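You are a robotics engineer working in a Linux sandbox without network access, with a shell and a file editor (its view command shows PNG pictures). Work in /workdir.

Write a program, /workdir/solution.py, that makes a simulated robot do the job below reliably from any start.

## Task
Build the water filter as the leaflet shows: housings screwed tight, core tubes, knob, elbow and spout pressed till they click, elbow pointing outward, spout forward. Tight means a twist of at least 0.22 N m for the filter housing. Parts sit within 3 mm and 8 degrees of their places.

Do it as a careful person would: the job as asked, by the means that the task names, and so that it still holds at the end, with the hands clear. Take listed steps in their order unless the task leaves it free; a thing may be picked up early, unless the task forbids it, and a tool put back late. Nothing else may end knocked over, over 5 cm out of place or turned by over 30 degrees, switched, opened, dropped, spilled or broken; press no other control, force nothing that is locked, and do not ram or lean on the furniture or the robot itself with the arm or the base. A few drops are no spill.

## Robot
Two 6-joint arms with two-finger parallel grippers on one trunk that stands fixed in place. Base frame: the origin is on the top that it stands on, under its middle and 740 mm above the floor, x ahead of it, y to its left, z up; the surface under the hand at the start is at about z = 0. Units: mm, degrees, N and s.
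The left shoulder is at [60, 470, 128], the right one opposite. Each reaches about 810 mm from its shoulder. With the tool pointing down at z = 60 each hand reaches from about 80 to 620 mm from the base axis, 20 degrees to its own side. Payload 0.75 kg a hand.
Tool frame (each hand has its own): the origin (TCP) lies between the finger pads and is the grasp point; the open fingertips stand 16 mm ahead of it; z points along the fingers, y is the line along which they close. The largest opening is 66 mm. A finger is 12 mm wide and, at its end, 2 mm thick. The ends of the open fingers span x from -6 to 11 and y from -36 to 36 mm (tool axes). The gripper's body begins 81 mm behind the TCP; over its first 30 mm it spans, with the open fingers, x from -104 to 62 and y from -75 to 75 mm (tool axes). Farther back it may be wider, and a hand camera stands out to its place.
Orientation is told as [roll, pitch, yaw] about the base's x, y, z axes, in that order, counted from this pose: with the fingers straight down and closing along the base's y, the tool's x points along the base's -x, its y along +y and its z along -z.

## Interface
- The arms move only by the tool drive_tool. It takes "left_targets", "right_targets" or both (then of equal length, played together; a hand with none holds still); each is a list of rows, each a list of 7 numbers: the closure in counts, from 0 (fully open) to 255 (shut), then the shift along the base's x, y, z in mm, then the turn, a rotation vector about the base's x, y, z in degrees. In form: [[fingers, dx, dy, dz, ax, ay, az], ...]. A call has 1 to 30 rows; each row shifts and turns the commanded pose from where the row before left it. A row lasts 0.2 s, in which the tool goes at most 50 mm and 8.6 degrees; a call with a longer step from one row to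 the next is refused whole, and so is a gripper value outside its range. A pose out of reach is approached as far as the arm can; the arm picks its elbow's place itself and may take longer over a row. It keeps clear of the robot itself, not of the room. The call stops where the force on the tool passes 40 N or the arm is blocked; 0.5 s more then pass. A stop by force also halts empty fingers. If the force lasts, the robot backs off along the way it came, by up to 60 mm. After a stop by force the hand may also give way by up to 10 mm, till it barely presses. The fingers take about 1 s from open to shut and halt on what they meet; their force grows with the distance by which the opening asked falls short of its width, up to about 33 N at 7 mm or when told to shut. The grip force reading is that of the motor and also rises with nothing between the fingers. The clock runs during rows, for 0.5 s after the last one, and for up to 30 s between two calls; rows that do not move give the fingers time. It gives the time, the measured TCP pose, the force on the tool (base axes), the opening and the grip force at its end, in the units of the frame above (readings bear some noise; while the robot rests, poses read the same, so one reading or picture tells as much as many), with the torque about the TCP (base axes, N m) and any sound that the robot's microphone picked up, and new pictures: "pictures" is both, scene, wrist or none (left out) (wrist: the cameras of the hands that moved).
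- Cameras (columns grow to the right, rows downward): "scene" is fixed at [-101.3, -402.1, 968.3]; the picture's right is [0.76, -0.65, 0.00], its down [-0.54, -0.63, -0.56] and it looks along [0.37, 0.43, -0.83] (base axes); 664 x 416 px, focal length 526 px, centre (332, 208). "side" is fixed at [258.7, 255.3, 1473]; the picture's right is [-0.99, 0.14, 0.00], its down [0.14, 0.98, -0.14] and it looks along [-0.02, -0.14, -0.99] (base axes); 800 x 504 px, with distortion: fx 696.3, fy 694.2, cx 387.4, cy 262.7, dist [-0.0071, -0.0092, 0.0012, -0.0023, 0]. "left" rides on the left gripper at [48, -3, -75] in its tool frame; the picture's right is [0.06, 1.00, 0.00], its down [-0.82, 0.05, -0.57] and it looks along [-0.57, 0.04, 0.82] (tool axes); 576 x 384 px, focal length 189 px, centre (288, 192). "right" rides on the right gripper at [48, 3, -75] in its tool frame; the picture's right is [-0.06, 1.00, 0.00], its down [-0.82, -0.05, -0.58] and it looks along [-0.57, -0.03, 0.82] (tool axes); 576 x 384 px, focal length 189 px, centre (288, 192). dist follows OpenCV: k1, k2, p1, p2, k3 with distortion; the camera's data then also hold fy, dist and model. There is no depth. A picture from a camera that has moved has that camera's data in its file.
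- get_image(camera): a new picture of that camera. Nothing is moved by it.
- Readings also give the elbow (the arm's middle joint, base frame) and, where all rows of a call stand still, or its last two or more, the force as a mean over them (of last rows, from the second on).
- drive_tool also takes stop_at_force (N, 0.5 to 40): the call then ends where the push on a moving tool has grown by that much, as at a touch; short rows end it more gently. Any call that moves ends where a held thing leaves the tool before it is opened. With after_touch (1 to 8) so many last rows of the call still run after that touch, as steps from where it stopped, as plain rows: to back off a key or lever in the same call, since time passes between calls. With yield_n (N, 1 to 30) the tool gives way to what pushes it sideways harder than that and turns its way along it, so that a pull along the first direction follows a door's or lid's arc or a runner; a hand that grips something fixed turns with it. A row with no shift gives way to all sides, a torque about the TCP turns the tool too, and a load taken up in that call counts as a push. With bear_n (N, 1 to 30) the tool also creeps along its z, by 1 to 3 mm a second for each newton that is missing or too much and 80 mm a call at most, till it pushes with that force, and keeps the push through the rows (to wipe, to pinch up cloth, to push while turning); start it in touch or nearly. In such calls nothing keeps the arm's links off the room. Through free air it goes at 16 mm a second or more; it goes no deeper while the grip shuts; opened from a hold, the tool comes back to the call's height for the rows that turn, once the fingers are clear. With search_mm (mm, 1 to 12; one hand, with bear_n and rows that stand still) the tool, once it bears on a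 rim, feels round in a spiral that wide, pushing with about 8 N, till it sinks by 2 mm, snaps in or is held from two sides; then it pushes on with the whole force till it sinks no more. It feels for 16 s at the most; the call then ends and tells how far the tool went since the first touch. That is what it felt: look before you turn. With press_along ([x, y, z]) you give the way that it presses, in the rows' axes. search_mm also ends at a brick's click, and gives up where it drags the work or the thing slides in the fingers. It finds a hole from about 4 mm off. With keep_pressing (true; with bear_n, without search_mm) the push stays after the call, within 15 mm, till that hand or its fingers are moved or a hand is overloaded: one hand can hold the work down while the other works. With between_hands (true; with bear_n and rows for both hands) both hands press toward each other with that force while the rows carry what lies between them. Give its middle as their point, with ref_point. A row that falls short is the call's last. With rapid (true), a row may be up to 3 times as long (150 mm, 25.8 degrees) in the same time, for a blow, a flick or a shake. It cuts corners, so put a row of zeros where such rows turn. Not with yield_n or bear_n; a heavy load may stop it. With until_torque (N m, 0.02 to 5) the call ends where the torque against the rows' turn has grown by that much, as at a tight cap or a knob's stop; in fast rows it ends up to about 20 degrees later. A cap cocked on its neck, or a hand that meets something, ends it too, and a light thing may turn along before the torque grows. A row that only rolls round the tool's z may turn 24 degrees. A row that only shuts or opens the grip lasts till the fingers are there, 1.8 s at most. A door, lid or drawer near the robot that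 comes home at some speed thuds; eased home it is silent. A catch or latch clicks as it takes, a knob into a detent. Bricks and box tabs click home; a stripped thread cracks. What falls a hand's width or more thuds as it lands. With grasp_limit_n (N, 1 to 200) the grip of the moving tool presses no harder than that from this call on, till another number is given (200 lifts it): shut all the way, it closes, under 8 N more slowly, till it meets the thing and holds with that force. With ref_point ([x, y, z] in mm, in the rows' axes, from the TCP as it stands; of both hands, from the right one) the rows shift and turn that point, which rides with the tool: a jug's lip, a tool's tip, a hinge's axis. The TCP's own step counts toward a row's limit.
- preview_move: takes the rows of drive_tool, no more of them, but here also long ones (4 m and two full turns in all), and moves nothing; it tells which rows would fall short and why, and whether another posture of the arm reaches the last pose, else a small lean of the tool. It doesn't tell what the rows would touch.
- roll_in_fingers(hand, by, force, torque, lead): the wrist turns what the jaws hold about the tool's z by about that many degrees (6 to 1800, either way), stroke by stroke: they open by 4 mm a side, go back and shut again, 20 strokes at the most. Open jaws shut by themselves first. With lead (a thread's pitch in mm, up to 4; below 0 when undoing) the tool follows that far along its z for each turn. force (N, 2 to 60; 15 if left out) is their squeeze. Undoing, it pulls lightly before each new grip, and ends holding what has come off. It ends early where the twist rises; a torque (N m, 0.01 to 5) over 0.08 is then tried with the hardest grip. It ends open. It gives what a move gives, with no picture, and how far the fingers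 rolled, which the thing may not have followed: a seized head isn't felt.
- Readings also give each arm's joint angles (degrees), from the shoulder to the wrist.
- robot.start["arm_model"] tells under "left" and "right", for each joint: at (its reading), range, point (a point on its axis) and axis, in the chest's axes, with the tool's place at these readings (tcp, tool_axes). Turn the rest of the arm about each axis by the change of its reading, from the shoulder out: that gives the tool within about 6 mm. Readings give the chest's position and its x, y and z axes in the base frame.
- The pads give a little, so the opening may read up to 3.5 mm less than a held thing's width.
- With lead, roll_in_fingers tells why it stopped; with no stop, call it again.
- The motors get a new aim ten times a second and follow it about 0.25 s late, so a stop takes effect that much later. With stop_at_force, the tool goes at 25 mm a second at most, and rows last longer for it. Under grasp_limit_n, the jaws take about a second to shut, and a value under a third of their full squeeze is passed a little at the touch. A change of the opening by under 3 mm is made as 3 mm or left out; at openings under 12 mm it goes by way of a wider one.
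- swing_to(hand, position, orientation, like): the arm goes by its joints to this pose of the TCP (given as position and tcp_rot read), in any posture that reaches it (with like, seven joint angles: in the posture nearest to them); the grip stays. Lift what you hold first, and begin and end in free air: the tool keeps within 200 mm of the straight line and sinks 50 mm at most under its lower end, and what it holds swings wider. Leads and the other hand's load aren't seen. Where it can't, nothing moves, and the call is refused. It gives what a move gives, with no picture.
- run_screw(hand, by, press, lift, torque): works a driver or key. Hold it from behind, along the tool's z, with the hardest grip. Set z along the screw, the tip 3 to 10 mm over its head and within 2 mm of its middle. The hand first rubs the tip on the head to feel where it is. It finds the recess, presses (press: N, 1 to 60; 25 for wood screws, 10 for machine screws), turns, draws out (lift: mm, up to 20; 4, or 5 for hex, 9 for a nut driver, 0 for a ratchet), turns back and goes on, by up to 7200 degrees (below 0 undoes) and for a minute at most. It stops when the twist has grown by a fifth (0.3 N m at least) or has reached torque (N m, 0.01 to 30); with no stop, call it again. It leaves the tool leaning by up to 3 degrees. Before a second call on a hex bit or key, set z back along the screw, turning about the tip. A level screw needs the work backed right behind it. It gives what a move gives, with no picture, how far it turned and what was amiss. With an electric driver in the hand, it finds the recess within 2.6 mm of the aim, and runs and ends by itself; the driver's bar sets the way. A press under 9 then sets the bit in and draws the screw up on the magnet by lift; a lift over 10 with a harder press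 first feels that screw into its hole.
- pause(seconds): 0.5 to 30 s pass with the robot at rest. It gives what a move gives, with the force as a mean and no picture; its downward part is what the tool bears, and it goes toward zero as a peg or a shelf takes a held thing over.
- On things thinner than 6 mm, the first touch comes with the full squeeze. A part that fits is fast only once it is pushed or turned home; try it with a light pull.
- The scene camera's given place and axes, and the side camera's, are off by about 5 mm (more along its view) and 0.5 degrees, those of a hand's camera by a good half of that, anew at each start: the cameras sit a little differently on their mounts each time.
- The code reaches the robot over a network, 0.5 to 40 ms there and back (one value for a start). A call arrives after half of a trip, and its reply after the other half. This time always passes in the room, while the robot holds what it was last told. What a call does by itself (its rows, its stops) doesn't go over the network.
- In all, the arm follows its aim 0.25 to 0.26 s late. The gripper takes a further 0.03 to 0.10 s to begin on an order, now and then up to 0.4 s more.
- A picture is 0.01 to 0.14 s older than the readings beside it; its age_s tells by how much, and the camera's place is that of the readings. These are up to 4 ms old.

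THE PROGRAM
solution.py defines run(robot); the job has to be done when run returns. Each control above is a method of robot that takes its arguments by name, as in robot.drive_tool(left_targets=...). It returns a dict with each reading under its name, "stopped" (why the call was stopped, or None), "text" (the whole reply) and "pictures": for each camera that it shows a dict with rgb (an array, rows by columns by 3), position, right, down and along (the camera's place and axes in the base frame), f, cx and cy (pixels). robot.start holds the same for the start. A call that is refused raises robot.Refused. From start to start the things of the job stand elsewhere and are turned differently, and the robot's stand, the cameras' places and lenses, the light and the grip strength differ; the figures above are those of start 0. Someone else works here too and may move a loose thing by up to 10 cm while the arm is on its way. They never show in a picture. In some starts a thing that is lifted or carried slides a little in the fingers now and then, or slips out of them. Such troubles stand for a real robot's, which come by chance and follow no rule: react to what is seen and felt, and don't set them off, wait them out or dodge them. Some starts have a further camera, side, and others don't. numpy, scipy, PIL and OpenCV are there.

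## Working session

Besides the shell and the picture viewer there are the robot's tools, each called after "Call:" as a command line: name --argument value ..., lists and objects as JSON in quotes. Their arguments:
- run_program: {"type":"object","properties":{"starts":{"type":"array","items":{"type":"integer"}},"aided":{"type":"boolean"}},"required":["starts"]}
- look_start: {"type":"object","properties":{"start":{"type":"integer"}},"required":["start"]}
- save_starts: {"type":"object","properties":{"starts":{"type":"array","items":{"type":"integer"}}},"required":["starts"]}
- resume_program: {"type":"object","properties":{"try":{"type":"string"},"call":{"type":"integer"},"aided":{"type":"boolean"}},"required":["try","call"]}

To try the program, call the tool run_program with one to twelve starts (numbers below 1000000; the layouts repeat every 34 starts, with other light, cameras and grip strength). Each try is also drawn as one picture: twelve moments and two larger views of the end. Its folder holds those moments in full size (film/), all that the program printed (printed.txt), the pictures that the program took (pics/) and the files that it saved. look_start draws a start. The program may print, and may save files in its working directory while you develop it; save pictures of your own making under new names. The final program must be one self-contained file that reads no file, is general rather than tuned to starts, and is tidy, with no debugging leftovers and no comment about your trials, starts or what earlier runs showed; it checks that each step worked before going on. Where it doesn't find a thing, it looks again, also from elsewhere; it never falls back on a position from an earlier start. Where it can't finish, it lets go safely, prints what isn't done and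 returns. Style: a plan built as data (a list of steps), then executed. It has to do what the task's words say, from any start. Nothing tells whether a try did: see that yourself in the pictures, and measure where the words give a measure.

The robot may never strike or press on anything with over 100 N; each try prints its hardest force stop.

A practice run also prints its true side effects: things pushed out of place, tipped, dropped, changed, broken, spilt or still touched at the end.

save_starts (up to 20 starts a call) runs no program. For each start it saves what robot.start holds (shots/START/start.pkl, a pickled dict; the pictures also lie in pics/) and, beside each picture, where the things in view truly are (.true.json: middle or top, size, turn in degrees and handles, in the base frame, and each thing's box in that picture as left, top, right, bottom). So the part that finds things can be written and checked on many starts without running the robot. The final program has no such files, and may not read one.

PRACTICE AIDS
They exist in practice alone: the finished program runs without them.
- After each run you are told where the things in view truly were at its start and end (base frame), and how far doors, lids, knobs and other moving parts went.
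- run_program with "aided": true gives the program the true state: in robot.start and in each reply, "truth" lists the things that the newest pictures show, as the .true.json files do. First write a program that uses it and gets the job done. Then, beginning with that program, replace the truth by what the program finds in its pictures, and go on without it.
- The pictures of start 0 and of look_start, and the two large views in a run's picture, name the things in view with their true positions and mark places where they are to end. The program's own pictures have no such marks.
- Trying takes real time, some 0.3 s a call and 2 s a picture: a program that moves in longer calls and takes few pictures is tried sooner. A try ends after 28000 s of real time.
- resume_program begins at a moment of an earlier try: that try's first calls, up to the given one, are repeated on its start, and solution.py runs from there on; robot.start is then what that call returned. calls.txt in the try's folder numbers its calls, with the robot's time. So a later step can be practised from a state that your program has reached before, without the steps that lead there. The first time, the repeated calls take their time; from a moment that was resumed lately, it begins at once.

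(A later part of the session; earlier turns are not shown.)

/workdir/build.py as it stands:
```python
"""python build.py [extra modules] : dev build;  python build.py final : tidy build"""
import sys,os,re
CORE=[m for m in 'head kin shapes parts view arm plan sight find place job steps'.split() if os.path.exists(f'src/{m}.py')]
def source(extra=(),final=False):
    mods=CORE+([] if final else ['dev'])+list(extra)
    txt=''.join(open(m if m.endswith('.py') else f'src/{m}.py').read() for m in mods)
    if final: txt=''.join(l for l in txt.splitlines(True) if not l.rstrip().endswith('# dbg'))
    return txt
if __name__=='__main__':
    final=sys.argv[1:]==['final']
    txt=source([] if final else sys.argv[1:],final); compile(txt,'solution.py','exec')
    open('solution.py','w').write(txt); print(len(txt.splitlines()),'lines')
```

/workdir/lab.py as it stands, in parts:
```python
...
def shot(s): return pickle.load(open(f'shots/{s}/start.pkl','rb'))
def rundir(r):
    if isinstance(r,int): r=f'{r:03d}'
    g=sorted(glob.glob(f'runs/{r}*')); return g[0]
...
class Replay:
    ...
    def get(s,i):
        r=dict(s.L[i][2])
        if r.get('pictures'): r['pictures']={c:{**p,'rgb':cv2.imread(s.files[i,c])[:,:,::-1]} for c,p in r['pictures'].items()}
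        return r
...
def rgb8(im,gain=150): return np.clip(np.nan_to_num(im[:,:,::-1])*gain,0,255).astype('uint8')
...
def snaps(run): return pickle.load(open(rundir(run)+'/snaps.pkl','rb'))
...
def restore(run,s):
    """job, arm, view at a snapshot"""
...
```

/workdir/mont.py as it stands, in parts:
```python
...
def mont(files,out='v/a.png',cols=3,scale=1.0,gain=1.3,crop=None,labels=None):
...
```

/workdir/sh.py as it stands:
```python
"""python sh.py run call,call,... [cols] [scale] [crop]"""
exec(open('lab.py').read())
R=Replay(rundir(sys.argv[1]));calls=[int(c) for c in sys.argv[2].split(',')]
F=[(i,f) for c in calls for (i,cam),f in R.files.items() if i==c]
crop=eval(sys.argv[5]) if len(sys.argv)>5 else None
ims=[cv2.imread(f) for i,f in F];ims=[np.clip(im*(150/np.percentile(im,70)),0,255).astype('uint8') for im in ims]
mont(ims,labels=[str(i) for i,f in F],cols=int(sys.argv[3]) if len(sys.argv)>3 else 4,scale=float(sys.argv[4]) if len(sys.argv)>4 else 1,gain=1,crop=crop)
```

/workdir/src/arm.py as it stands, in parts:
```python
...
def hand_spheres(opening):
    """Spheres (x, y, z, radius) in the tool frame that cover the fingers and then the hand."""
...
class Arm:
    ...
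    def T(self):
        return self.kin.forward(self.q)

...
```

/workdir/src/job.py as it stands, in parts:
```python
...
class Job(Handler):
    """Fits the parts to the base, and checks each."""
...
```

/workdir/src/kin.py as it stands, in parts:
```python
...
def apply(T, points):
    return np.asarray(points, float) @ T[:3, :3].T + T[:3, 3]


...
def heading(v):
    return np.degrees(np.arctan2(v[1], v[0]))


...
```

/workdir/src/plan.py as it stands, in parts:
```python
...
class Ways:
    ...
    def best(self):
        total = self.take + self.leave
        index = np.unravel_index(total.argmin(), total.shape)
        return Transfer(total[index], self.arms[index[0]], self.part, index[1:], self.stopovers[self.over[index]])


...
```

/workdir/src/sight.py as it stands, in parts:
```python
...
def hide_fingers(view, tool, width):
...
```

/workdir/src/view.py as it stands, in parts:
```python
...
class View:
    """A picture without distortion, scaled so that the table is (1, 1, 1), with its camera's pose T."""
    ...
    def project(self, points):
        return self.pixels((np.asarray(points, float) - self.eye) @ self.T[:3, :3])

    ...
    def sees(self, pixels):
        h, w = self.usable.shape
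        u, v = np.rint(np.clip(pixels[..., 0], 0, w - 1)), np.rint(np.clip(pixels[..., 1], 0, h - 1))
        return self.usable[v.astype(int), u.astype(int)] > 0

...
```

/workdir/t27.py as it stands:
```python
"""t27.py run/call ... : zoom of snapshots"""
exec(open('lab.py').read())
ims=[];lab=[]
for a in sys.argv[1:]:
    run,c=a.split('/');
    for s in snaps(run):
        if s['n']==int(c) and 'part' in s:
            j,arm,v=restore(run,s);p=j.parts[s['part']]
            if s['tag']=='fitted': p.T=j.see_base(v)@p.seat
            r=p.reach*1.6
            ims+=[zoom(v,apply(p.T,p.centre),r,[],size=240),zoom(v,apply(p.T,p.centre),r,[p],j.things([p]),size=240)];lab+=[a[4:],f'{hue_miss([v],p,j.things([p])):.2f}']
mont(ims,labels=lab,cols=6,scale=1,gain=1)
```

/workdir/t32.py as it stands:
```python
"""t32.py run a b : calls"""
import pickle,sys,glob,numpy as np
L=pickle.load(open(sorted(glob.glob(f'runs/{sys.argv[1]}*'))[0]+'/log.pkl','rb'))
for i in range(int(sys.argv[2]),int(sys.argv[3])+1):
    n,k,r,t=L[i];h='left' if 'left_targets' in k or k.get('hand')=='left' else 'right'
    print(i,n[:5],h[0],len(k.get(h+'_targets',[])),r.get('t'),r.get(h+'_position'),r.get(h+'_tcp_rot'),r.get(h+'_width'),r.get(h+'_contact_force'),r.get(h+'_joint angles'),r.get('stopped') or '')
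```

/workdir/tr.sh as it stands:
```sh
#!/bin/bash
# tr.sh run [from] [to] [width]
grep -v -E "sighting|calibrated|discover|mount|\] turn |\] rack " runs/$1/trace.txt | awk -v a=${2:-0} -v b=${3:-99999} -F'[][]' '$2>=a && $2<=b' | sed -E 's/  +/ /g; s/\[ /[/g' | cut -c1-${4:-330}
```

```bash
cd /workdir && cat src/find.py truth.py
```

```text
# ---------------------------------------------------------------- finding things

TABLE_AREA = ((-30.0, -470.0), (720.0, 660.0))
ALL_TURNS, HEIGHTS = range(0, 360, 12), (6.0, 16.0, 29.0, 48.0, 70.0, 116.0)


def tinged(colours):
    """Colours with their hue stressed over their brightness."""
    return 2.2 * colours - 1.2 * colours.mean(-1, keepdims=True)


class Overhead:
    """Plan views of an area, made from several views; at each height the things that end there show sharply."""

    def __init__(self, views, area=TABLE_AREA, step=2.5):
        self.views, self.step, self.layers, self.known = views, step, {}, []
        self.x, self.y = np.meshgrid(*(np.arange(a, b, step) for a, b in zip(*area)), indexing="ij")

    def layer(self, z):
        """Colour and smoothness of the plane at a height, and where it is seen at all."""
        if z not in self.layers:
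            points = np.stack([self.x, self.y, z + 0 * self.x], -1).astype(np.float32)
            values, coarseness = [], []
            for view in self.views:
                local = (points - view.eye.astype(np.float32)) @ view.T[:3, :3].astype(np.float32)
                pixels = view.pixels(local)
                grain = np.einsum("ijk,ijk->ij", local, local) / view.f / max(view.eye[2] - z, 1)
                values.append(cv2.remap(view.textured(), pixels.astype(np.float32), None, cv2.INTER_LINEAR))
                coarseness.append(np.where(view.sees(pixels) & (local[..., 2] > 20) & (grain < 6), grain, np.inf))
            best = np.argsort(coarseness, axis=0)[:5]
            seen = np.isfinite(np.take_along_axis(np.array(coarseness), best, 0))
            ranked = np.sort(np.where(seen[..., None], np.take_along_axis(np.array(values), best[..., None], 0), np.inf), axis=0)
            count = seen.sum(0)[None, ..., None]
            middle = (np.take_along_axis(ranked, np.maximum(count - 1, 0) // 2, 0) + np.take_along_axis(ranked, count // 2, 0))[0] / 2
            self.layers[z] = np.where(count[0] > 0, middle, 1).astype(np.float32), count[0, ..., 0] > 0
        return self.layers[z]

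    def under(self, body, margin):
        """Where a body stands, or within a margin of it."""
        covered = np.zeros(self.x.shape, np.uint8)
        for solid in body.solids:
            corners = apply(body.T @ solid.frame, solid.outline(np.zeros(3), 6.0)[0])
            if corners[:, 2].min() < 60:
                cells = np.rint((corners[:, :2] - (self.x[0, 0], self.y[0, 0])) / self.step).astype(np.int32)
                cv2.fillConvexPoly(covered, cv2.convexHull(cells[:, ::-1].copy()), 1)
        size = 2 * int(margin / self.step) + 1
        return cv2.dilate(covered, cv2.getStructuringElement(cv2.MORPH_ELLIPSE, (size, size))) > 0

    def explain(self, bodies):
        """From now on, take what looks like these bodies in their places for bare table."""
        self.known += [(self.under(body, 6), body.name) for body in bodies]

    def surroundings(self):
        """All wide areas that look unlike the table and are not yet explained."""
        colours = self.unexplained(HEIGHTS[0])[..., :3]
        grey = np.maximum(colours.mean(-1), 0.05)
        odd = ((grey < 0.62) | (np.ptp(colours, axis=-1) > 0.22 * grey)).astype(np.uint8)
        disc = cv2.getStructuringElement(cv2.MORPH_ELLIPSE, (int(75 / self.step) | 1,) * 2)
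        return cv2.morphologyEx(cv2.blur(255 * odd, (int(30 / self.step),) * 2) // 150, cv2.MORPH_OPEN, disc)

    def explain_surroundings(self):
        """From now on, pass over the surroundings."""
        disc = cv2.getStructuringElement(cv2.MORPH_ELLIPSE, (int(36 / self.step) | 1,) * 2)
        self.known.append((cv2.dilate(self.surroundings(), disc) > 0, "surroundings"))

    def unexplained(self, z):
        image = self.layer(z)[0].copy()
        hue = image[..., :3] / np.maximum(image[..., :3].mean(-1, keepdims=True), 0.05)
        for covered, name in self.known:
            if name == "rack":
                covered = covered & (np.linalg.norm(hue - np.divide(WOOD, np.mean(WOOD)), axis=-1) < 0.27)
            elif name == "base":
                covered = covered & (np.ptp(hue, axis=-1) < 0.6)
            image[covered] = 1
        return image


class Surroundings:
    """What lies round the work, such as trays and bins: a low obstacle of unknown shape."""

    T, centre, reach, height = np.eye(4), np.zeros(3), 2000.0, 45.0

    def __init__(self, overhead):
        self.corner, self.step = np.array([overhead.x[0, 0], overhead.y[0, 0]]), overhead.step
        self.distance = cv2.distanceTransform(1 - overhead.surroundings(), cv2.DIST_L2, 3) * overhead.step

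    def gap(self, points, within=None):
        cells = np.clip(np.rint((points[:, :2] - self.corner) / self.step).astype(int), 0, np.array(self.distance.shape) - 1)
        return np.hypot(self.distance[cells[:, 0], cells[:, 1]], np.maximum(points[:, 2] - self.height, 0))


def overlap(part, other):
    """Whether two parts would take up much the same room."""
    return np.mean(other.gap(apply(part.T, part_spheres(part)[:, :3])) < 1.5) > 0.2 or (
        part.kind is other.kind and np.linalg.norm(apply(part.T, part.centre) - apply(other.T, other.centre)) < 0.6 * part.reach)


def stencil(body, step):
    """A body's plan view with a margin of table: colours, weights, and the usual height of what shows."""
    half = int((np.hypot(*apply(body.T, body.centre)[:2]) + body.reach + 12) / step)
    x, y = np.meshgrid(*[(np.arange(-2 * half - 1, 2 * half + 1) + 0.5) * step / 2] * 2, indexing="ij")
    rays = np.c_[x.ravel(), y.ravel(), np.full(x.size, -5000.0)]
    depth, colours, who = cast([body], np.array([0, 0, 5000.0]), rays / np.linalg.norm(rays, axis=1, keepdims=True))
    size = (2 * half + 1,) * 2
    covered = (who == 0).reshape(x.shape).astype(np.float32)
    shade = 1 - 0.5 * (1 - covered) * cv2.GaussianBlur(covered, (0, 0), 10 / step)
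    colours = cv2.GaussianBlur(colours.reshape(*x.shape, 3).astype(np.float32) * shade[..., None], (0, 0), 3 / step)
    inside = cv2.resize(covered, size, interpolation=cv2.INTER_AREA)
    weights = cv2.dilate(inside, cv2.getStructuringElement(cv2.MORPH_ELLIPSE, (11, 11) if is_shiny(body.solids[0]) else (7, 7)))
    return cv2.resize(colours, size, interpolation=cv2.INTER_AREA), weights / weights.sum(), np.percentile(5000 - depth[who == 0], 60)


def candidates(overhead, body, turns, count):
    """The likeliest poses of a body that rests on a top as its own pose says, each with its likeness."""
    colours, weights, height = stencil(body, overhead.step)
    half, image = len(weights) // 2, overhead.unexplained(min(HEIGHTS, key=lambda z: abs(z - height)))
    if is_shiny(body.solids[0]):
        image, colours = image[..., 3:], np.maximum(4 * cv2.GaussianBlur(colours, (0, 0), 1.4)[..., :1] - 3, 0.7)
    else:
        image, colours = tinged(image[..., :3]), tinged(colours)
    usual = np.tensordot(weights, colours, 2)
    energy = np.sum(weights[..., None] * (colours - usual) ** 2)
    powers = np.dstack([image, np.sum(image ** 2, axis=-1)])
    best, yaws = np.full(overhead.x.shape, -np.inf), np.zeros(overhead.x.shape)
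    for yaw in turns:
        turning = cv2.getRotationMatrix2D((half, half), yaw, 1)
        pattern = cv2.warpAffine(np.dstack([weights[..., None] * (colours - usual), weights]), turning, weights.shape)
        means = cv2.filter2D(powers, -1, pattern[..., -1] / pattern[..., -1].sum())
        shared = sum(cv2.filter2D(image[..., c], -1, pattern[..., c]) for c in range(len(usual)))
        scatter = means[..., -1] + np.sum(0.3 * (means[..., :-1] - usual) ** 2 - means[..., :-1] ** 2, axis=-1)
        likeness = 2 * shared / (energy + scatter)
        yaws[likeness > best], best = yaw, np.maximum(best, likeness)
    found = []
    for _ in range(count):
        k = np.unravel_index(best.argmax(), best.shape)
        found.append((best[k], at(overhead.x[k], overhead.y[k]) @ spun(yaws[k]) @ body.T))
        best[np.hypot(overhead.x - overhead.x[k], overhead.y - overhead.y[k]) < max(0.5 * body.reach, 12)] = -np.inf
    return found


def sweep(views, body, others, poses):
    """Of many poses near the body's own, the one whose edges the views bear out best."""
    sets = [Edges(view.blurred(1.2), body, others, 4, stride=1.5) for view in views]
    support = [sum(len(edges) * edges.support(some) for edges in sets) for some in np.array_split(poses, len(poses) // 1000 + 1)]
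    return poses[np.concatenate(support).argmax()]


def spread(T, xs, ys, yaws=(0,)):
    """A pose shifted over a grid, and turned about its own upright."""
    turned = [pose(turn(EZ, yaw) @ T[:3, :3], T[:3, 3]) for yaw in yaws]
    shifts = np.zeros((len(xs) * len(ys), 1, 4, 4))
    shifts[:, 0, :2, 3] = list(itertools.product(xs, ys))
    return (shifts + turned).reshape(-1, 4, 4)


def nearest_views(views, body, count):
    """The views that show a body largest."""
    middle, ranked = apply(body.T, body.centre), []
    around = middle + 0.6 * body.reach * np.vstack([np.zeros(3), np.eye(3), -np.eye(3)])
    for view in views:
        share = np.mean(view.sees(view.project(around)))
        if share > 0.5 and (middle - view.eye) @ view.T[:3, 2] > 20:
            ranked.append((np.linalg.norm(middle - view.eye) / view.f / share ** 2, len(ranked), view))
    return [view for _, _, view in sorted(ranked)[:count]]


def hue_miss(views, body, others):
    """How far the hue that the views show on a body is from its own."""
    misses = []
    for view in views:
        middle = apply(body.T, body.centre)
        steps = np.linspace(-1, 1, 15) * view.f * body.reach / np.linalg.norm(middle - view.eye)
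        pixels = view.project(middle) + np.array(list(itertools.product(steps, steps)))
        pixels = pixels[view.sees(pixels)]
        _, expected, who = cast([body, *others], view.eye, view.rays(pixels))
        seen, expected = view.colours(pixels[who == 0]) + 0.15, expected[who == 0] + 0.15
        misses += list(np.linalg.norm(seen / seen.mean(1, keepdims=True) - expected / expected.mean(1, keepdims=True), axis=1))
    return np.median(misses) if misses else 1.0


def examine(views, body, others, prior=(4, 4, 0.7, 0.3, 0.3, 6), widths=(4, 2.5, 2), hue=0.25):
    """Fit a guessed pose to the views that show it best. Returns how well they bear it out (0 to 1), and the pose."""
    views = nearest_views(views, body, 4) if len(views) > 1 else views
    T, agreed, count = fit(views, body, others, prior, widths=widths, slack=1.3)
    return agreed / (count + 12) * np.clip(2 - hue_miss(views, body.moved(T), others) / hue, 0, 1), T
import json,glob,sys,pickle
def things(s):
    out={}
    for f in sorted(glob.glob(f'shots/{s}/pics/*.true.json')):
        d=json.load(open(f))
        for t in d['things']:
            k=(t['name'],tuple(t['centre']))
            out.setdefault(k,t)
    return sorted(out.values(),key=lambda t:(t['name'],t['centre']))
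if __name__=='__main__':
    for s in sys.argv[1:]:
        d=pickle.load(open(f'shots/{s}/start.pkl','rb'))
        P=d['pictures'];print('==',s,list(P),d['left_position'],d['right_position'],P['scene']['position'],P['scene']['f'])
        for t in things(s):
            print('  ',{k:v for k,v in t.items() if k!='box'})
```

```bash
cd /workdir && python t32.py 019_start4 719 729 | cut -c1-200; grep -h "\] rack" runs/019_start4/trace.txt; python sh.py 019_start4 718,719,729,761,762,763 3 0.72
```

```text
719 drive l 13 1390.3 [461.2, 318.2, 169.5] [-2.7, -6.2, 66.5] 45.4 [-12.1, 6.3, -3.0] [23.6, 12.3, 0.0, 85.5, -6.3, 79.6, 90.9] 
720 drive l 12 1397.3 [550.0, 367.1, 59.3] [9.3, 18.8, 8.1] 25.3 [17.9, -4.5, 2.4] [12.7, 51.7, 0.0, 42.4, -2.2, 106.8, 19.0] stopped in row 12 (left hand): the force on the tool passed its limit at 4
721 drive l 1 1398.0 [550.0, 367.1, 61.5] [9.2, 18.7, 8.1] 25.3 [3.6, -1.6, -6.3] [12.7, 51.5, 0.0, 42.4, -2.2, 106.8, 19.0] 
722 drive l 5 1399.6 [552.9, 365.6, 111.5] [8.3, 16.7, 7.8] 25.3 [-9.7, 1.4, -8.0] [12.8, 50.0, 0.0, 35.1, -2.2, 113.4, 18.8] 
723 swing l 0 1400.3 [551.6, 366.0, 104.6] [8.6, 17.4, 7.9] 25.3 [20.5, -4.7, 4.1] [12.8, 50.3, 0.0, 36.0, -2.2, 112.9, 18.7] 
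724 drive l 4 1403.3 [551.8, 364.6, 93.7] [8.7, 17.6, 7.9] 25.3 [8.3, -2.5, 5.2] [12.9, 50.6, 0.0, 37.6, -2.2, 111.3, 19.0] stopped in row 4 (left hand): the force on the tool passed its limit at 40 N
725 drive l 1 1404.0 [551.8, 364.1, 98.8] [8.5, 17.4, 7.8] 25.3 [-11.0, 1.3, -7.2] [12.9, 50.4, 0.0, 37.0, -2.0, 111.9, 19.0] 
726 drive l 5 1405.6 [553.4, 363.8, 143.0] [7.9, 15.7, 7.8] 25.3 [-25.0, 5.4, -6.2] [12.9, 51.4, 0.0, 26.2, -2.2, 119.9, 18.8] 
727 swing l 0 1406.3 [552.1, 364.0, 124.8] [8.6, 17.8, 7.9] 25.3 [17.4, -4.0, 4.4] [12.9, 52.8, 0.0, 27.4, -2.2, 119.4, 18.7] 
728 drive l 30 1414.9 [529.5, 365.6, 141.1] [-6.9, -4.7, -175.2] 25.3 [21.1, -4.6, 3.5] [14.6, 30.7, 0.0, 62.5, -5.0, 93.4, -160.9] 
729 drive l 6 1416.7 [530.0, 365.8, 63.6] [-7.0, -4.4, -175.4] 25.3 [3.6, -1.1, 5.4] [14.7, 33.5, 0.0, 72.7, -5.3, 80.2, -159.9] 
[28] rack 0.79 [317.37 291.56   1.53] -89.57 leaflet [480.25  21.99  -0.45]
```

View /workdir/v/a.png

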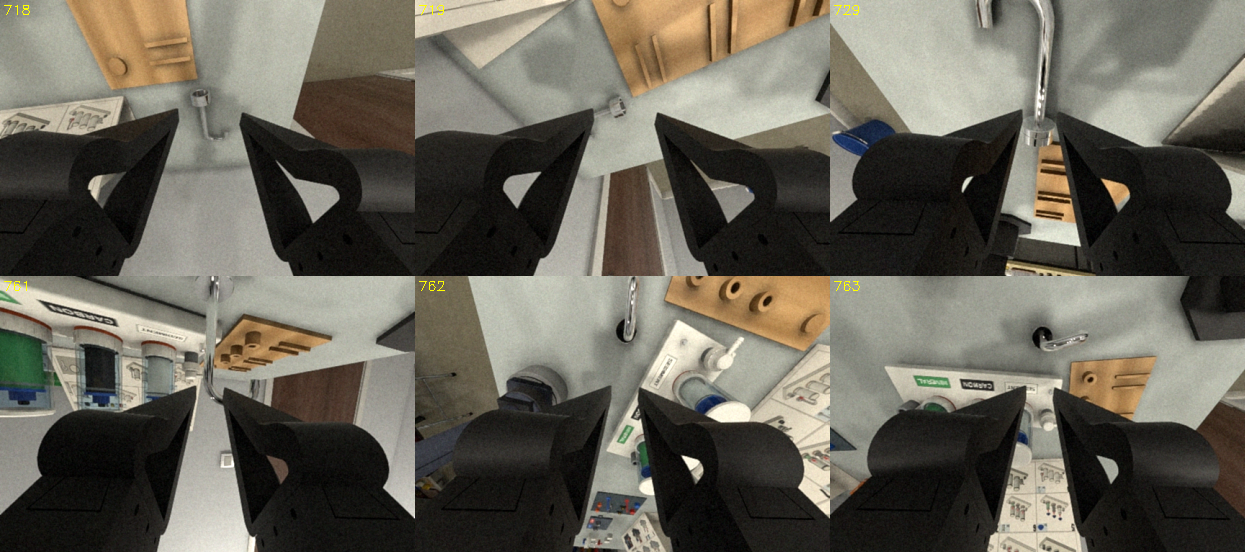

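```bash
cd /workdir && ls shots | wc -l && cat > t45.py <<'E'
exec(open('lab.py').read())
ims=[];lab=[]
for s in map(int,sys.argv[1:]):
    P=shot(s)['pictures'];v=View(P['scene']);im=np.ascontiguousarray(P['scene']['rgb'][:,:,::-1]).copy()
    im=np.clip(im*(140/np.percentile(im,70)),0,255).astype('uint8')
    for x,c in ((600,(0,255,0)),(700,(0,0,255)),(800,(255,0,0))):
        p=v.project(np.array([(x,y,0) for y in range(-600,801,50)]))
        for q in p: cv2.circle(im,(int(q[0]),int(q[1])),1,c,-1)
    ims.append(im);lab.append(str(s))
mont(ims,labels=lab,cols=4,scale=0.52,gain=1)
E
python t45.py 0 1 2 3 4 5 6 7 8 9 10 11 12 13 14 15 16 17 18 19
```

```text
34
```

View /workdir/v/a.png

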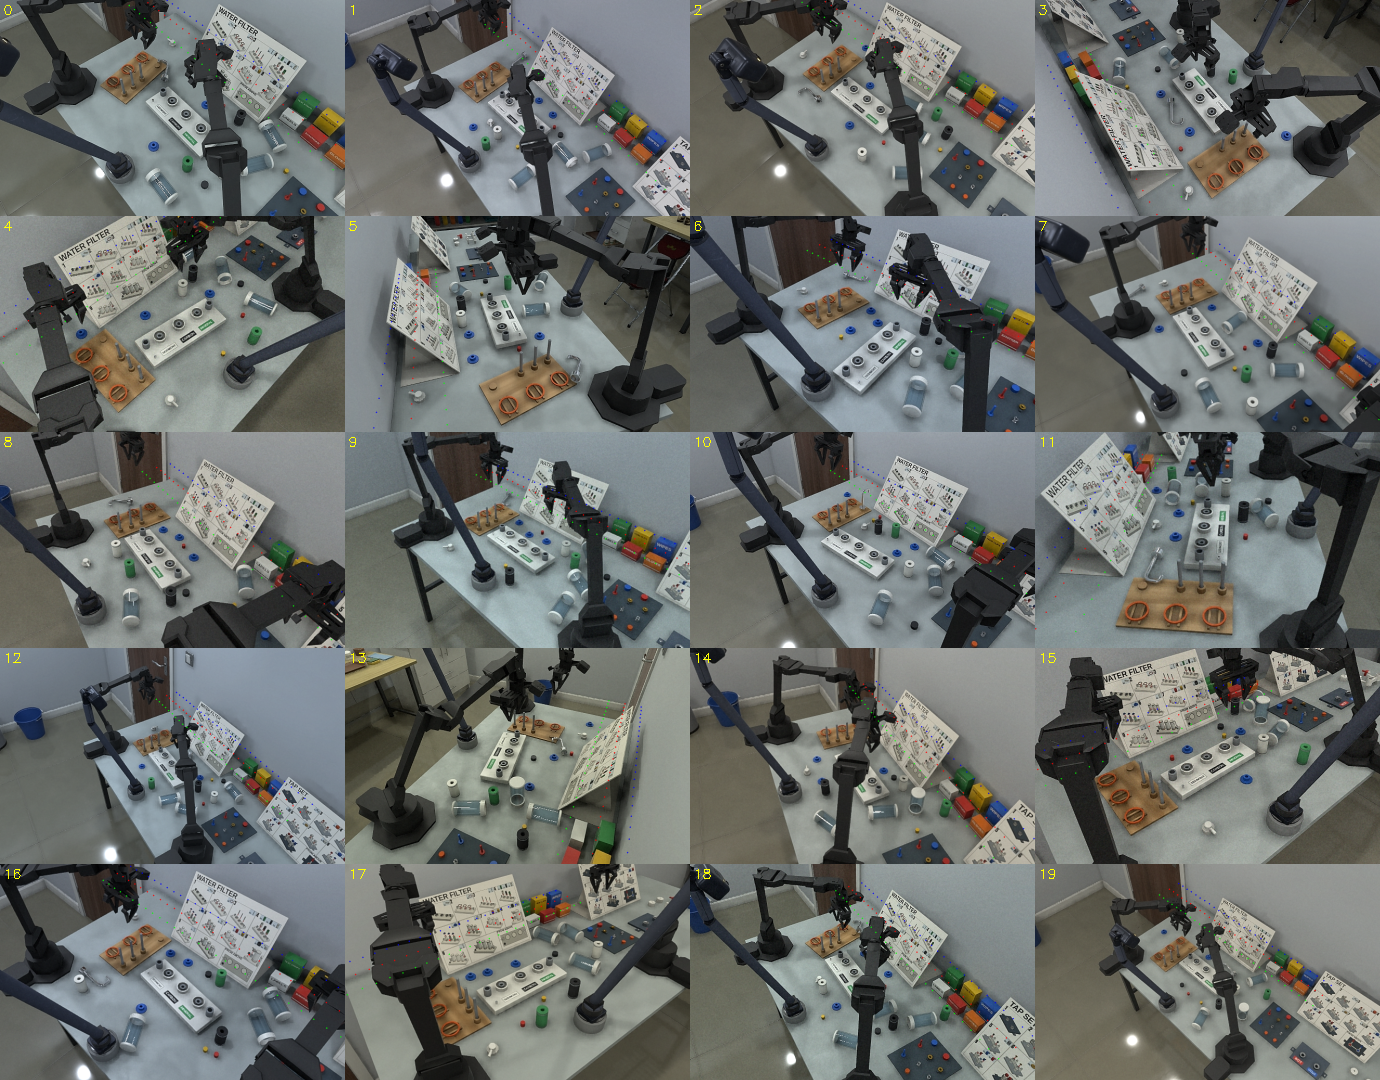

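```bash
cd /workdir && cat > t46.py <<'E'
exec(open('lab.py').read())
ims=[];lab=[]
for run in sys.argv[1:]:
    s=snaps(run)[0];R=Replay(rundir(run));L=s['leaflet']
    j=Job(R);j.white=s['white']
    for a,o,m in zip(j.arms,s['offset'],s['mount']): a.offset,a.mount=o,m
    a=j.arms[0];best=None
    for (i,c) in sorted(R.files):
        if c=='left' and 0<i<12:
            a.reply=R.get(i);v=View(a.reply['pictures']['left'],a.T@a.mount,j.white['left']);hide_fingers(v,a.T,a.width)
            n=v.sees(v.project(np.array([apply(L,(190,y,0)) for y in range(250,500,10)]))).sum()
            if best is None or n>best[0]: best=(n,v)
    v=best[1];im=rgb8(v.image,130).copy()
    for x,c in ((160,(0,255,0)),(180,(0,0,255)),(200,(255,0,0))):
        for q in v.project(np.array([(L[0,3]+x,y,0) for y in range(200,701,15)])): cv2.circle(im,(int(q[0]),int(q[1])),1,c,-1)
    ims.append(im);lab.append(run+' %.0f %.0f %.1f'%(*L[:2,3],heading(L[:3,0])))
mont(ims,labels=lab,cols=3,scale=0.8,gain=1)
R=Replay(rundir('019_start4'));j,arm,v=restore('019_start4',[s for s in snaps('019_start4') if s['n']<720][-1]);arm=j.arms[0]
for c in (720,724):
    arm.reply=R.get(c);H=hand_spheres(25);P=apply(arm.T,H[:,:3]);k=(P[:,0]+H[:,3]).argmax();print(c,(P[:,0]+H[:,3]).max(),H[k],P[k])
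E
python t46.py 019_start4 019_start0 019_start23 019_start27 019_start9 019_start1; grep -h "\] rack" runs/019_*/trace.txt | sed 's/.*leaflet//' | tr '\n' ' '
```

```text
720 709.9473585690628 [ -92.    0. -120.   36.] [673.95 368.54 139.68]
724 709.9318693134487 [ -92.    0. -120.   36.] [673.93 366.46 176.83]
 [533.16   7.8    0.83]  [532.76  68.03   0.02]  [530.33  67.01   0.81]  [538.88  75.15  -0.94]  [542.83   7.21   0.48]  [540.62   8.33  -0.97]  [535.61  14.63   0.84]  [538.12   6.09   0.86]  [480.25  21.99  -0.45]  [538.81  17.     0.52]  [535.79 113.15  -2.06]  [489.9   81.72  -3.11] 
```

View /workdir/v/a.png

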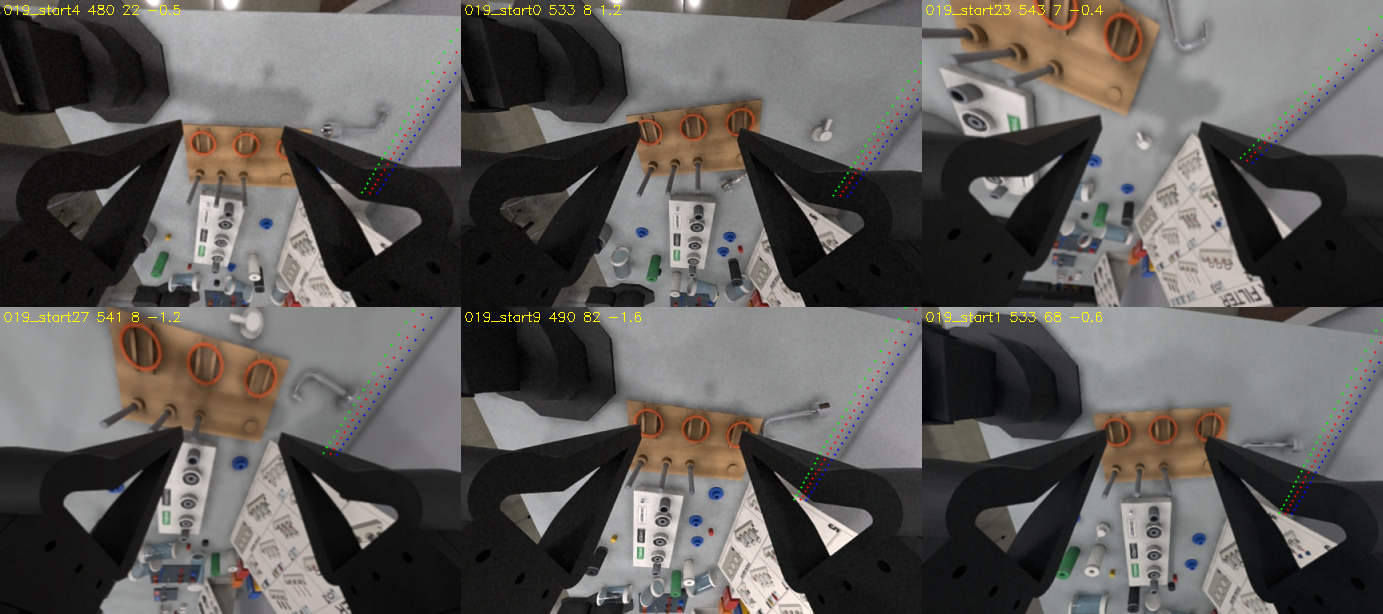

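```bash
cd /workdir && ./tr.sh 019_start23 52 172 175 | grep -v -E "resync|settle|sink|leaning|route" | head -64; python sh.py 019_start23 66,76,81,88,113,130 3 1.5 "(148,70,428,290)"
```

```text
[56] rubbed 2.00 [1.38 -1.12 42.08 0.14 0.18 -0.61]
[56] enter ring [1.38 -1.12 42.08 0.14 0.18 -0.61]
[58] opened [5.63 1.21 0.17]
[59] base 332 423 [0.22 0.26 0.37 0.2 0.15 0.04]
[59] FITTED carbon seal ring 0.54 [-2.31 -0.65 7.09 2.41 1.48 0.3 ] [0.42 0.54 0.54 0.52 0.53 0.44 0.41 0.38 0.27 0.5 0.48 0.37]
[60] base 581 764 [-0.48 -0.54 0.64 0.06 0.17 -0.02]
[70] pressed 6 [0.3 -1.11 29.35 -0.11 -0.13 -0.01] [-0.6, -6.3, 17.8] 
[71] pressed 10 [0.22 -0.87 29.14 -0. -0.23 -0.22] [-0.4, -9.0, 24.7] 
[71] tamped carbon seal ring [0.22 -0.87 29.14 -0. -0.23 -0.22]
[73] base 620 754 [0.66 0.21 0.64 0.13 0.24 0.1 ]
[73] FITTED carbon seal ring 0.63 [-0.53 -1.21 7.23 1.47 0.58 0.09] [0.63 0.59 0.59 0.63 0.58 0.62 0.53 0.36 0.47 0.44 0.6 0.58]
[75] base 645 791 [0.71 1.32 0.69 -0.23 -0.34 0.1 ]
[85] pressed 6 [-1.22 0.07 29.07 0.16 0.16 0.38] [-0.4, 11.8, 17.6] 
[86] pressed 10 [-1.05 -0.16 28.83 0.16 -0.04 0.37] [-0.1, 14.6, 26.1] 
[86] tamped carbon seal ring [-1.05 -0.16 28.83 0.16 -0.04 0.37]
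[88] base 667 762 [0.24 -0.37 0.69 -0.28 -0.36 0.07]
[88] FITTED carbon seal ring 0.76 [0.48 0.22 5.99 15.94 0.38 0.19] [0.56 0.65 0.62 0.58 0.51 0.44 0.28 0.59 0.67 0.75 0.76 0.47]
[88] TROUBLE carbon seal ring the ring does not go home
[93] choose carbon seal ring left 8.29 3.70 -30 6 [162.74 332.96 15.91] [0. 0. 1. 360. 135. 0.]
[94] confirm ring 0.72 [-4.21 0.43 -1.67 0.06 -0.02 0. ] [0.72 0.71] 
[95] confirm ring 0.62 [0.03 -0.52 -1.49 0.02 0.02 -0. ] [0.62 0.62] 
[96] gripped 4.80 33.00 [-0.75 -0.51 1.61 -0.02 -0.01 -0. ]
[97] held ring 4.80 0.64 [-0.83 0.02 -0.01 1.17 -0.08 -2.21] 0.58 [-0.77 -0.33 0.77 0.17 -6.82 -0.38]
[98] held ring 4.60 0.50 [0.08 -0.23 0.1 -0.65 -0.02 0.64] 0.50 [1.69 -0.15 -0.5 -1.85 -7.2 -0.24]
[105] stood [2.3 0.2 1.88 -0.03 0.13 0.34]
[107] opened [0.2 0. 0.2]
[108] confirm ring 0.73 [2.08 -0.16 -1.28 0.04 -0.05 0. ] [0.73 0.72] 
[108] choose carbon seal ring left 1.38 3.70 0 6 [367.72 134.86 0. ] None
[109] confirm ring 0.72 [0.13 0.61 -0.75 0.02 -0.02 -0. ] [0.72 0.72] 
[110] confirm ring 0.72 [-0.77 -0.62 -1.55 0.04 0.03 -0. ] [0.72 0.72] 
[112] gripped 4.30 33.40 [0.23 -1.06 1.03 0.03 -0.2 0.43]
[113] held ring 4.30 SLID 0.40 [0.34 0.05 0.21 1.63 0.12 1.28] 0.59 [0.98 -0.05 1.76 2.23 -7.25 -0.19]
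[114] held ring 4.30 0.51 [-0.02 -0.11 -0.05 -0.44 0.07 -0.22] 0.48 [-0.02 -0.12 0.29 -1.02 2.99 -0.12]
[114] base 433 529 [-1.21 -1.01 0.47 -0.19 0.03 -0.13]
[119] enter ring [0.35 -0.58 43.13 -0.05 -0.18 -0.18]
[121] opened [4.63 -0.79 1. ]
[122] base 557 622 [0.26 -0.15 0.53 -0.18 0.02 0.02]
[122] FITTED carbon seal ring 0.79 [-0.04 0.32 8.58 0.9 -0.75 -0.01] [0.48 0.76 0.77 0.79 0.71 0.38 0.39 0.28 0.35 0.35 0.56 0.42]
[123] base 733 950 [-0.28 0.22 0.06 -0.12 0.18 -0.1 ]
[130] pressed 6 [0.99 -0.36 34.87 -0.32 -0.41 0.14] [-1.6, 4.3, 10.3] 
[131] pressed 10 [0.99 -0.26 34.77 -0.32 -0.41 0.14] [0.3, -5.8, 20.9] 
[131] tamped carbon seal ring [0.99 -0.26 34.77 -0.32 -0.41 0.14]
[133] base 739 915 [0.01 -0.18 0.07 -0.19 0.26 -0. ]
[133] FITTED carbon seal ring 0.82 [0.23 0.09 5.27 0.02 0.41 0.05] [0.11 0.82 0.82 0.81 0.7 0.72 0.56 0.73 0.71 0.5 0.66 0.54]
[133] TROUBLE carbon seal ring no hand can press the ring
[137] base 661 701 [0.58 0.72 0.68 0.13 0.27 0.24]
[137] FITTED carbon seal ring 0.85 [0.08 -0.39 4.38 0.07 -0.21 -0.06] [0.54 0.68 0.85 0.83 0.79 0.79 0.81 0.63 0.62 0.67 0.59 0.66]
[137] TROUBLE carbon seal ring no hand can press the ring
[141] base 654 697 [0.09 0.12 0.46 0.12 0.39 0.08]
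[141] FITTED carbon seal ring 0.85 [0.05 -0.3 5.47 0.2 -0.4 -0.1 ] [0.54 0.6 0.84 0.85 0.79 0.82 0.81 0.59 0.6 0.66 0.48 0.64]
[141] TROUBLE carbon seal ring no hand can press the ring
[145] base 653 691 [0.29 -0.42 0.53 0.08 0.3 -0.02]
[145] FITTED carbon seal ring 0.85 [0.04 -0.35 5.34 0.06 -0.53 -0.13] [0.52 0.66 0.84 0.85 0.76 0.81 0.8 0.65 0.62 0.62 0.59 0.67]
[145] TROUBLE carbon seal ring no hand can press the ring
[149] base 665 703 [-0.3 0.19 0.66 0.13 0.35 0.03]
[149] FITTED carbon seal ring 0.83 [0.09 -0.31 5.47 0.12 -0.53 -0.06] [0.54 0.66 0.8 0.83 0.79 0.81 0.79 0.65 0.64 0.64 0.54 0.67]
[149] TROUBLE carbon seal ring no hand can press the ring
[153] base 648 693 [0.19 -0.24 0.58 0.07 0.34 -0.02]
[153] FITTED carbon seal ring 0.83 [0.14 -0.38 4.74 0.11 -0.05 -0.05] [0.54 0.59 0.83 0.83 0.78 0.83 0.8 0.64 0.65 0.67 0.49 0.68]
[153] TROUBLE carbon seal ring no hand can press the ring
[155] NOT DONE carbon seal ring no hand can press the ring
[156] STEP mineral seal ring
[156] TROUBLE mineral seal ring there is no way to bring the ring to its place
[171] TROUBLE mineral seal ring no ring is to be seen
```

```bash
cd /workdir && ./tr.sh 019_start23 60 87 130 | grep -E "sink|settle"; python t27.py 019_start23/59 019_start23/73 019_start23/88 019_start23/122 019_start23/133 019_start23/137
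```

```text
[61] settle 0 [0.33 0.14 -1.46 -0.06 -0.19 0.15]
[62] sink [-0.5 0.6 10.27 -0.24 0.16 -0.13] [0.1, -10.4, 2.1]
[63] sink [0.07 -0.69 9.49 -0.63 0.02 -0.22] [-1.6, 2.4, 3.3]
[64] sink [-0.15 -0.33 6.88 -0.42 0.04 0.08] [-1.0, 7.5, 0.9]
[65] sink [0.05 -1.33 5.78 -0.42 0.04 0.09] [-1.3, 3.7, 2.3]
[66] sink [-0.29 0.15 3.45 0.17 0.1 0.08] [-2.1, 10.4, 4.4]
[67] sink [-0.16 -0.56 2.08 -0.22 0.06 0.29] [0.7, -8.7, 1.9]
[68] sink [-0.18 -0.88 1.66 0.08 0.09 0.28] [-2.2, 14.3, 2.8]
[69] sink [-0.07 -1.04 1.58 -0.13 0.17 0.19] [-0.1, -10.0, 8.7]
[76] settle 0 [2.19 0.98 2.33 0.18 -0.17 0.24]
[77] settle 1 [0.39 -1.17 -0.18 -0.04 0.32 0.13]
[78] settle 2 [0.38 -0.33 -0.26 0.06 0.42 0.13]
[79] sink [-0.35 0.39 10.41 -0.24 -0.43 0.17] [-1.3, 0.5, 4.6]
[80] sink [-0.73 0.24 8.3 -0.15 -0.43 0.14] [0.0, 8.5, 2.4]
[81] sink [-0.74 0.85 5.84 0.24 -0.54 -0.2 ] [0.0, 10.3, 3.3]
[82] sink [-1.01 0.43 2.67 -0.16 -0.05 -0.09] [-3.0, -16.1, 2.8]
[83] sink [-0.97 0.72 2.14 0.14 -0.04 -0.11] [0.8, 11.7, 8.2]
[84] sink [-0.7 0.69 1.9 0.14 -0.24 -0.12] [-1.8, 2.9, 10.2]
```

View /workdir/v/a.png

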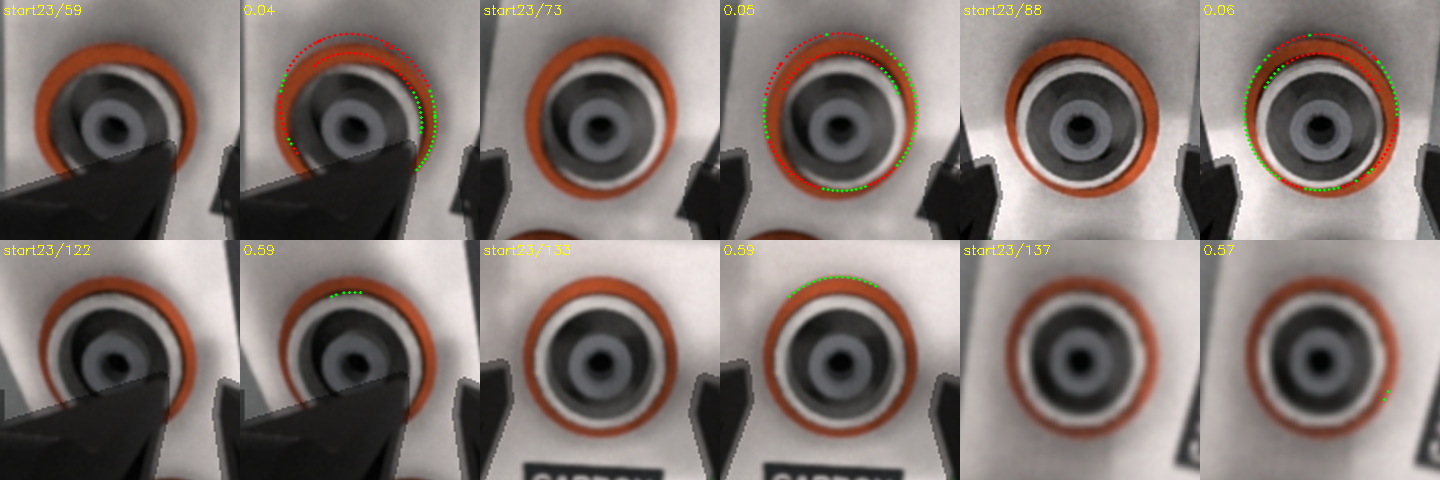

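```bash
cd /workdir && for s in 0 23 27 9 18 33 3 1 4 5 8 11; do echo -n "$s: "; grep -h tamped runs/019_start$s/trace.txt | awk '{printf "%s-%s ", $3,$5}'; echo; done; ./tr.sh 019_start23 832 866 170 | grep -v -E "resync|settle|sink|leaning|route" | head -24; ./tr.sh 019_start18 670 684 170 | grep -v -E "resync|settle|sink|leaning|route"; ./tr.sh 019_start33 150 262 160 | grep -v -E "resync|settle|sink|leaning|route" | head -60
```

```text
0: sediment-ring mineral-ring 
23: carbon-ring carbon-ring carbon-ring 
27: mineral-[-0.18 mineral-[-1.14 mineral-[ 
9: 
18: 
33: 
3: sediment-ring sediment-ring 
1: 
4: mineral-ring 
5: 
8: 
11: carbon-ring carbon-ring 
[833] gripped 34.00 32.70 [-0.45 -0.54 0.01 -0.57 -0.11 0.22]
[834] held spout 34.00 0.46 [0.26 -0.18 -0.36 -0.08 -0.11 0.05] 0.45 [-3.01 0.2 3.15 0.21 3.27 -0.11]
[835] held spout 34.00 0.59 [0.37 -0.25 -0.53 -0.62 -0.01 0.35] 0.54 [0.45 0.05 0.76 -0.29 7.4 0.18]
[835] base 96 196 [-3.06 -1.46 0.6 -0.37 0.61 -0.53]
[835] base 99 203 [-3.18 -1.35 1. -0.41 0.64 -0.47]
[838] again base 0.28 [1.1 -0.02 0.79 0.01 -0.02 0.05]
[838] TROUBLE spout the base was not where it had been
[842] held spout 34.00 0.61 [-0.21 0.1 0.22 -0.04 0.33 0.02] 0.61 [-0.15 0.13 0.05 -0. 1.44 0. ]
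[842] base 94 187 [-2.95 -1.39 0.98 -0.35 0.54 -0.33]
[842] base 93 187 [-2.99 -1.41 0.92 -0.35 0.54 -0.35]
[845] again base 0.30 [1.04 0.07 0.6 0.07 0.02 0.02]
[845] TROUBLE spout the base was not where it had been
[849] held spout 34.00 0.59 [-0.16 -0.08 0.11 -0. 0.22 0. ] 0.59 [0.02 -0.04 -0.4 0.05 2.01 -0.03]
[849] base 86 183 [-3.27 -1.33 0.94 -0.35 0.52 -0.35]
[849] base 87 183 [-3.19 -1.29 0.95 -0.33 0.48 -0.3 ]
[852] again base 0.29 [0.97 -0.09 0.44 0.02 0.05 0.03]
[852] TROUBLE spout the base was not where it had been
[856] held spout 34.00 0.60 [0.04 0.16 -0.13 -0.23 -0. 0.13] 0.61 [0.04 0.18 -0.17 -0.27 -0.22 0.15]
[861] stood [0.85 -1.97 2.54 -0.86 -0.2 0.47]
[863] opened [-0.34 0.23 -0.86]
[864] confirm spout 0.50 [2.98 -2.63 -0.46 -0.08 0.01 0. ] [0.5 0.5] 
[866] see_turn 0.57 0.42 0.28 [0.48 -0.11 0.05]
[866] choose spout left 2.13 11 30 18 [289.14 -94.5 0. ] None
[670] TOLD heard: snap
[670] pressed 6 [0.81 -0.89 30.33 0.22 -0.14 -0.16] [5.4, -4.4, 18.0] heard: snap
[672] opened [0.1 -0.3 0.2]
[673] base 55 126 [-3.63 2.61 -0.02 0.02 -0.01 -0.06]
[673] base 55 126 [-3.63 2.61 -0.02 0.02 -0.01 -0.06]
[676] again base 0.53 [-0.07 -1.17 -0.34 0.27 -0.27 -0.14]
[676] TROUBLE knob the base was not where it had been
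[680] base 86 98 [-0.82 0.16 0.32 0.2 0.05 -0.04]
[680] FITTED knob 0.68 [0.34 0.24 -1.85 -0.07 0.04 0. ] [0.68 0.68 0.68]
[680] STEP elbow
[681] choose elbow left 0.55 8 10 11 [179.15 127.22 -0.17] None
[682] confirm elbow 0.68 [0.39 0.81 -0.23 -0.01 -0.09 -0.57] [0.68 0.67 0.49] 
[683] confirm elbow 0.50 [0.3 -0.07 -0.3 0.1 -0.18 -0.14] [0.5 0.5] 
[153] rubbed 2.50 [2.66 -2.29 42.35 -0.98 0.28 0.7 ]
[157] rubbed 4.50 [1.03 -0.74 41.18 -0.57 -0.17 0.26]
[158] enter tube [0.97 -0.04 38.77 -0.49 -0.11 0.23]
[164] pressed 6 [-0.5 0.98 37.38 0.03 -0.02 0.19] [-9.5, 16.6, 7.8] 
[165] pressed 6 [-0.55 1.18 37.37 0.12 0.03 0.2 ] [-1.4, 4.6, 16.0] 
[166] pressed 10 [-1.38 3.23 35.63 0.56 0.3 0.12] [-3.2, 4.5, 20.2] 
[167] pressed 10 [-1.41 3.38 33.94 0.77 0.32 0.14] [-4.5, 9.9, 19.1] 
[168] pressed 10 [-1.52 3.57 32.54 0.77 0.32 0.12] [-2.6, 2.7, 21.9] 
[169] pressed 10 [-2.13 4.38 29.32 0.94 0.43 0.09] [-0.4, 1.8, 21.4] 
[170] pressed 10 [-3.69 6.78 25. 1.36 0.7 0.17] [-9.3, 13.9, 19.2] 
[171] held tube 8.90 0.11 [0.22 -0.72 0.15 0.03 -0.02 -0. ] 0.05 [7.48 -0.03 8.86 -0.02 -15.12 0. ]
[171] base 464 531 [0.02 0.3 -0.23 -0.14 -0. 0.01]
[171] unclicked [-4.56 6.34 24.9 1.32 0.71 0. ]
[171] TROUBLE carbon core tube the tube does not go on straight
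[175] held tube 8.90 0.14 [0.39 0. -0.43 -0.09 0.44 0.02] 0.17 [1.83 -0.87 5.75 0.7 2.25 -0.14]
[175] base 345 364 [0.03 -0.1 0.05 -0.28 -0.16 0.12]
[182] enter tube [-0.25 0.86 39.54 0.67 0.15 -1. ]
[184] pressed 6 [-0.55 3.5 18.9 0.97 0.27 0.02] [2.2, -3.9, 6.7] 
[185] held tube 8.90 0.25 [0.74 -0.03 0.3 0.11 -0.04 -0.02] 0.29 [-8.39 -0.42 9.55 -0.33 16.66 0.11]
[185] base 279 378 [0.03 0.07 0.04 0.03 -0.21 0.09]
[185] unclicked [-0.92 4.31 17.26 1.03 0.48 0.01]
[185] TROUBLE carbon core tube the tube does not go on straight
[189] held tube 8.90 0.15 [0.41 -0.79 0.12 0.2 -0.06 -0.04] 0.21 [-1.71 -0.3 -5.12 0.11 25.07 -0.04]
[189] base 667 853 [-0.55 0.19 -0.39 -0.09 0.23 -0.28]
[198] enter tube [0.37 -0.92 39.31 -0.41 -0.01 -0.05]
[204] pressed 6 [-2.28 3.61 16.47 1.17 0.86 -0.16] [-1.9, 4.6, 4.4] 
[205] held tube 8.90 0.13 [-0.17 0.56 -0.04 -0.02 0. 0. ] 0.28 [4.36 -1. -2.98 0.83 19.96 -0.29]
[205] base 655 798 [0.26 0.49 -0.17 0.17 0.18 -0.01]
[205] unclicked [-2.02 3.84 16.22 1.28 0.8 -0. ]
[205] TROUBLE carbon core tube the tube does not go on straight
[209] held tube 8.90 SLID 0.14 [0.05 -0.36 0.02 0.2 0.04 -0.04] 0.32 [7.45 -0.03 -5.94 0.14 -11.34 -0.01]
[212] stood [1.83 -1.95 -4.85 -0.73 -0.74 -0.32]
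[214] opened [0.77 -0.73 0.14]
[215] confirm tube 0.18 [1.95 6.7 0.03 0.61 0.13 0.01] [0.18 0.15 0.12] leans
[218] choose carbon core tube left 0.27 66 10 2 [307.73 223.01 8.07] None
[219] confirm tube 0.40 [-0.39 -0.15 0.04 -0.66 0.09 -0.03] [0.4 0.4 0.3] leans
[220] confirm tube 0.77 [0.25 0.28 0.26 0.34 -0.33 0.04] [0.77 0.76] leans
[223] gripped 8.90 23.20 [-1.01 -0.16 2.04 0.29 0.07 0.26]
[224] held tube 8.90 0.53 [-0.63 0.1 0.25 0.23 -0.05 -0.04] 0.32 [-7.94 -0.27 6.33 0.11 16.29 -0.04]
[225] held tube 8.90 0.52 [-0.1 -0.02 -0.91 0.06 0.67 -0.01] 0.54 [-1.63 -0.02 0.67 -0.01 1.93 0. ]
[225] base 309 344 [0.24 -1.58 -0.09 -1. -0.06 0.25]
[234] rubbed 2.50 [0.94 1.65 38.27 -0.22 0.25 0.25]
[234] enter tube [0.94 1.65 38.27 -0.22 0.25 0.25]
[237] pressed 6 [0.54 1.02 30.58 -0.06 -0.07 0.11] [-9.0, 12.1, 9.9] 
[238] TOLD heard: snap
[238] pressed 10 [0.3 1.44 27.6 0.04 -0.12 -0.03] [6.3, -13.7, 21.5] heard: snap
[240] opened [1.64 1.21 -0.54]
[241] base 419 442 [0.04 0.37 -0.09 -0.28 -0.26 -0.16]
[241] FITTED carbon core tube 0.60 [-0.26 0.19 -1.61 -0.01 0.49 0.01] [0.6 0.58 0.59 0.56]
[241] STEP mineral core tube
[242] choose mineral core tube left 22.46 70 90 0 [394.03 142.25 7.57] [-0.26 -0.97 -0. 464.1 127.13 7.57]
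[243] confirm tube 0.07 [10.44 9.73 -0.04 0. 0. -5.82] [0.07 0.05] 
[247] TROUBLE mineral core tube there is no way to bring the tube to its place
```

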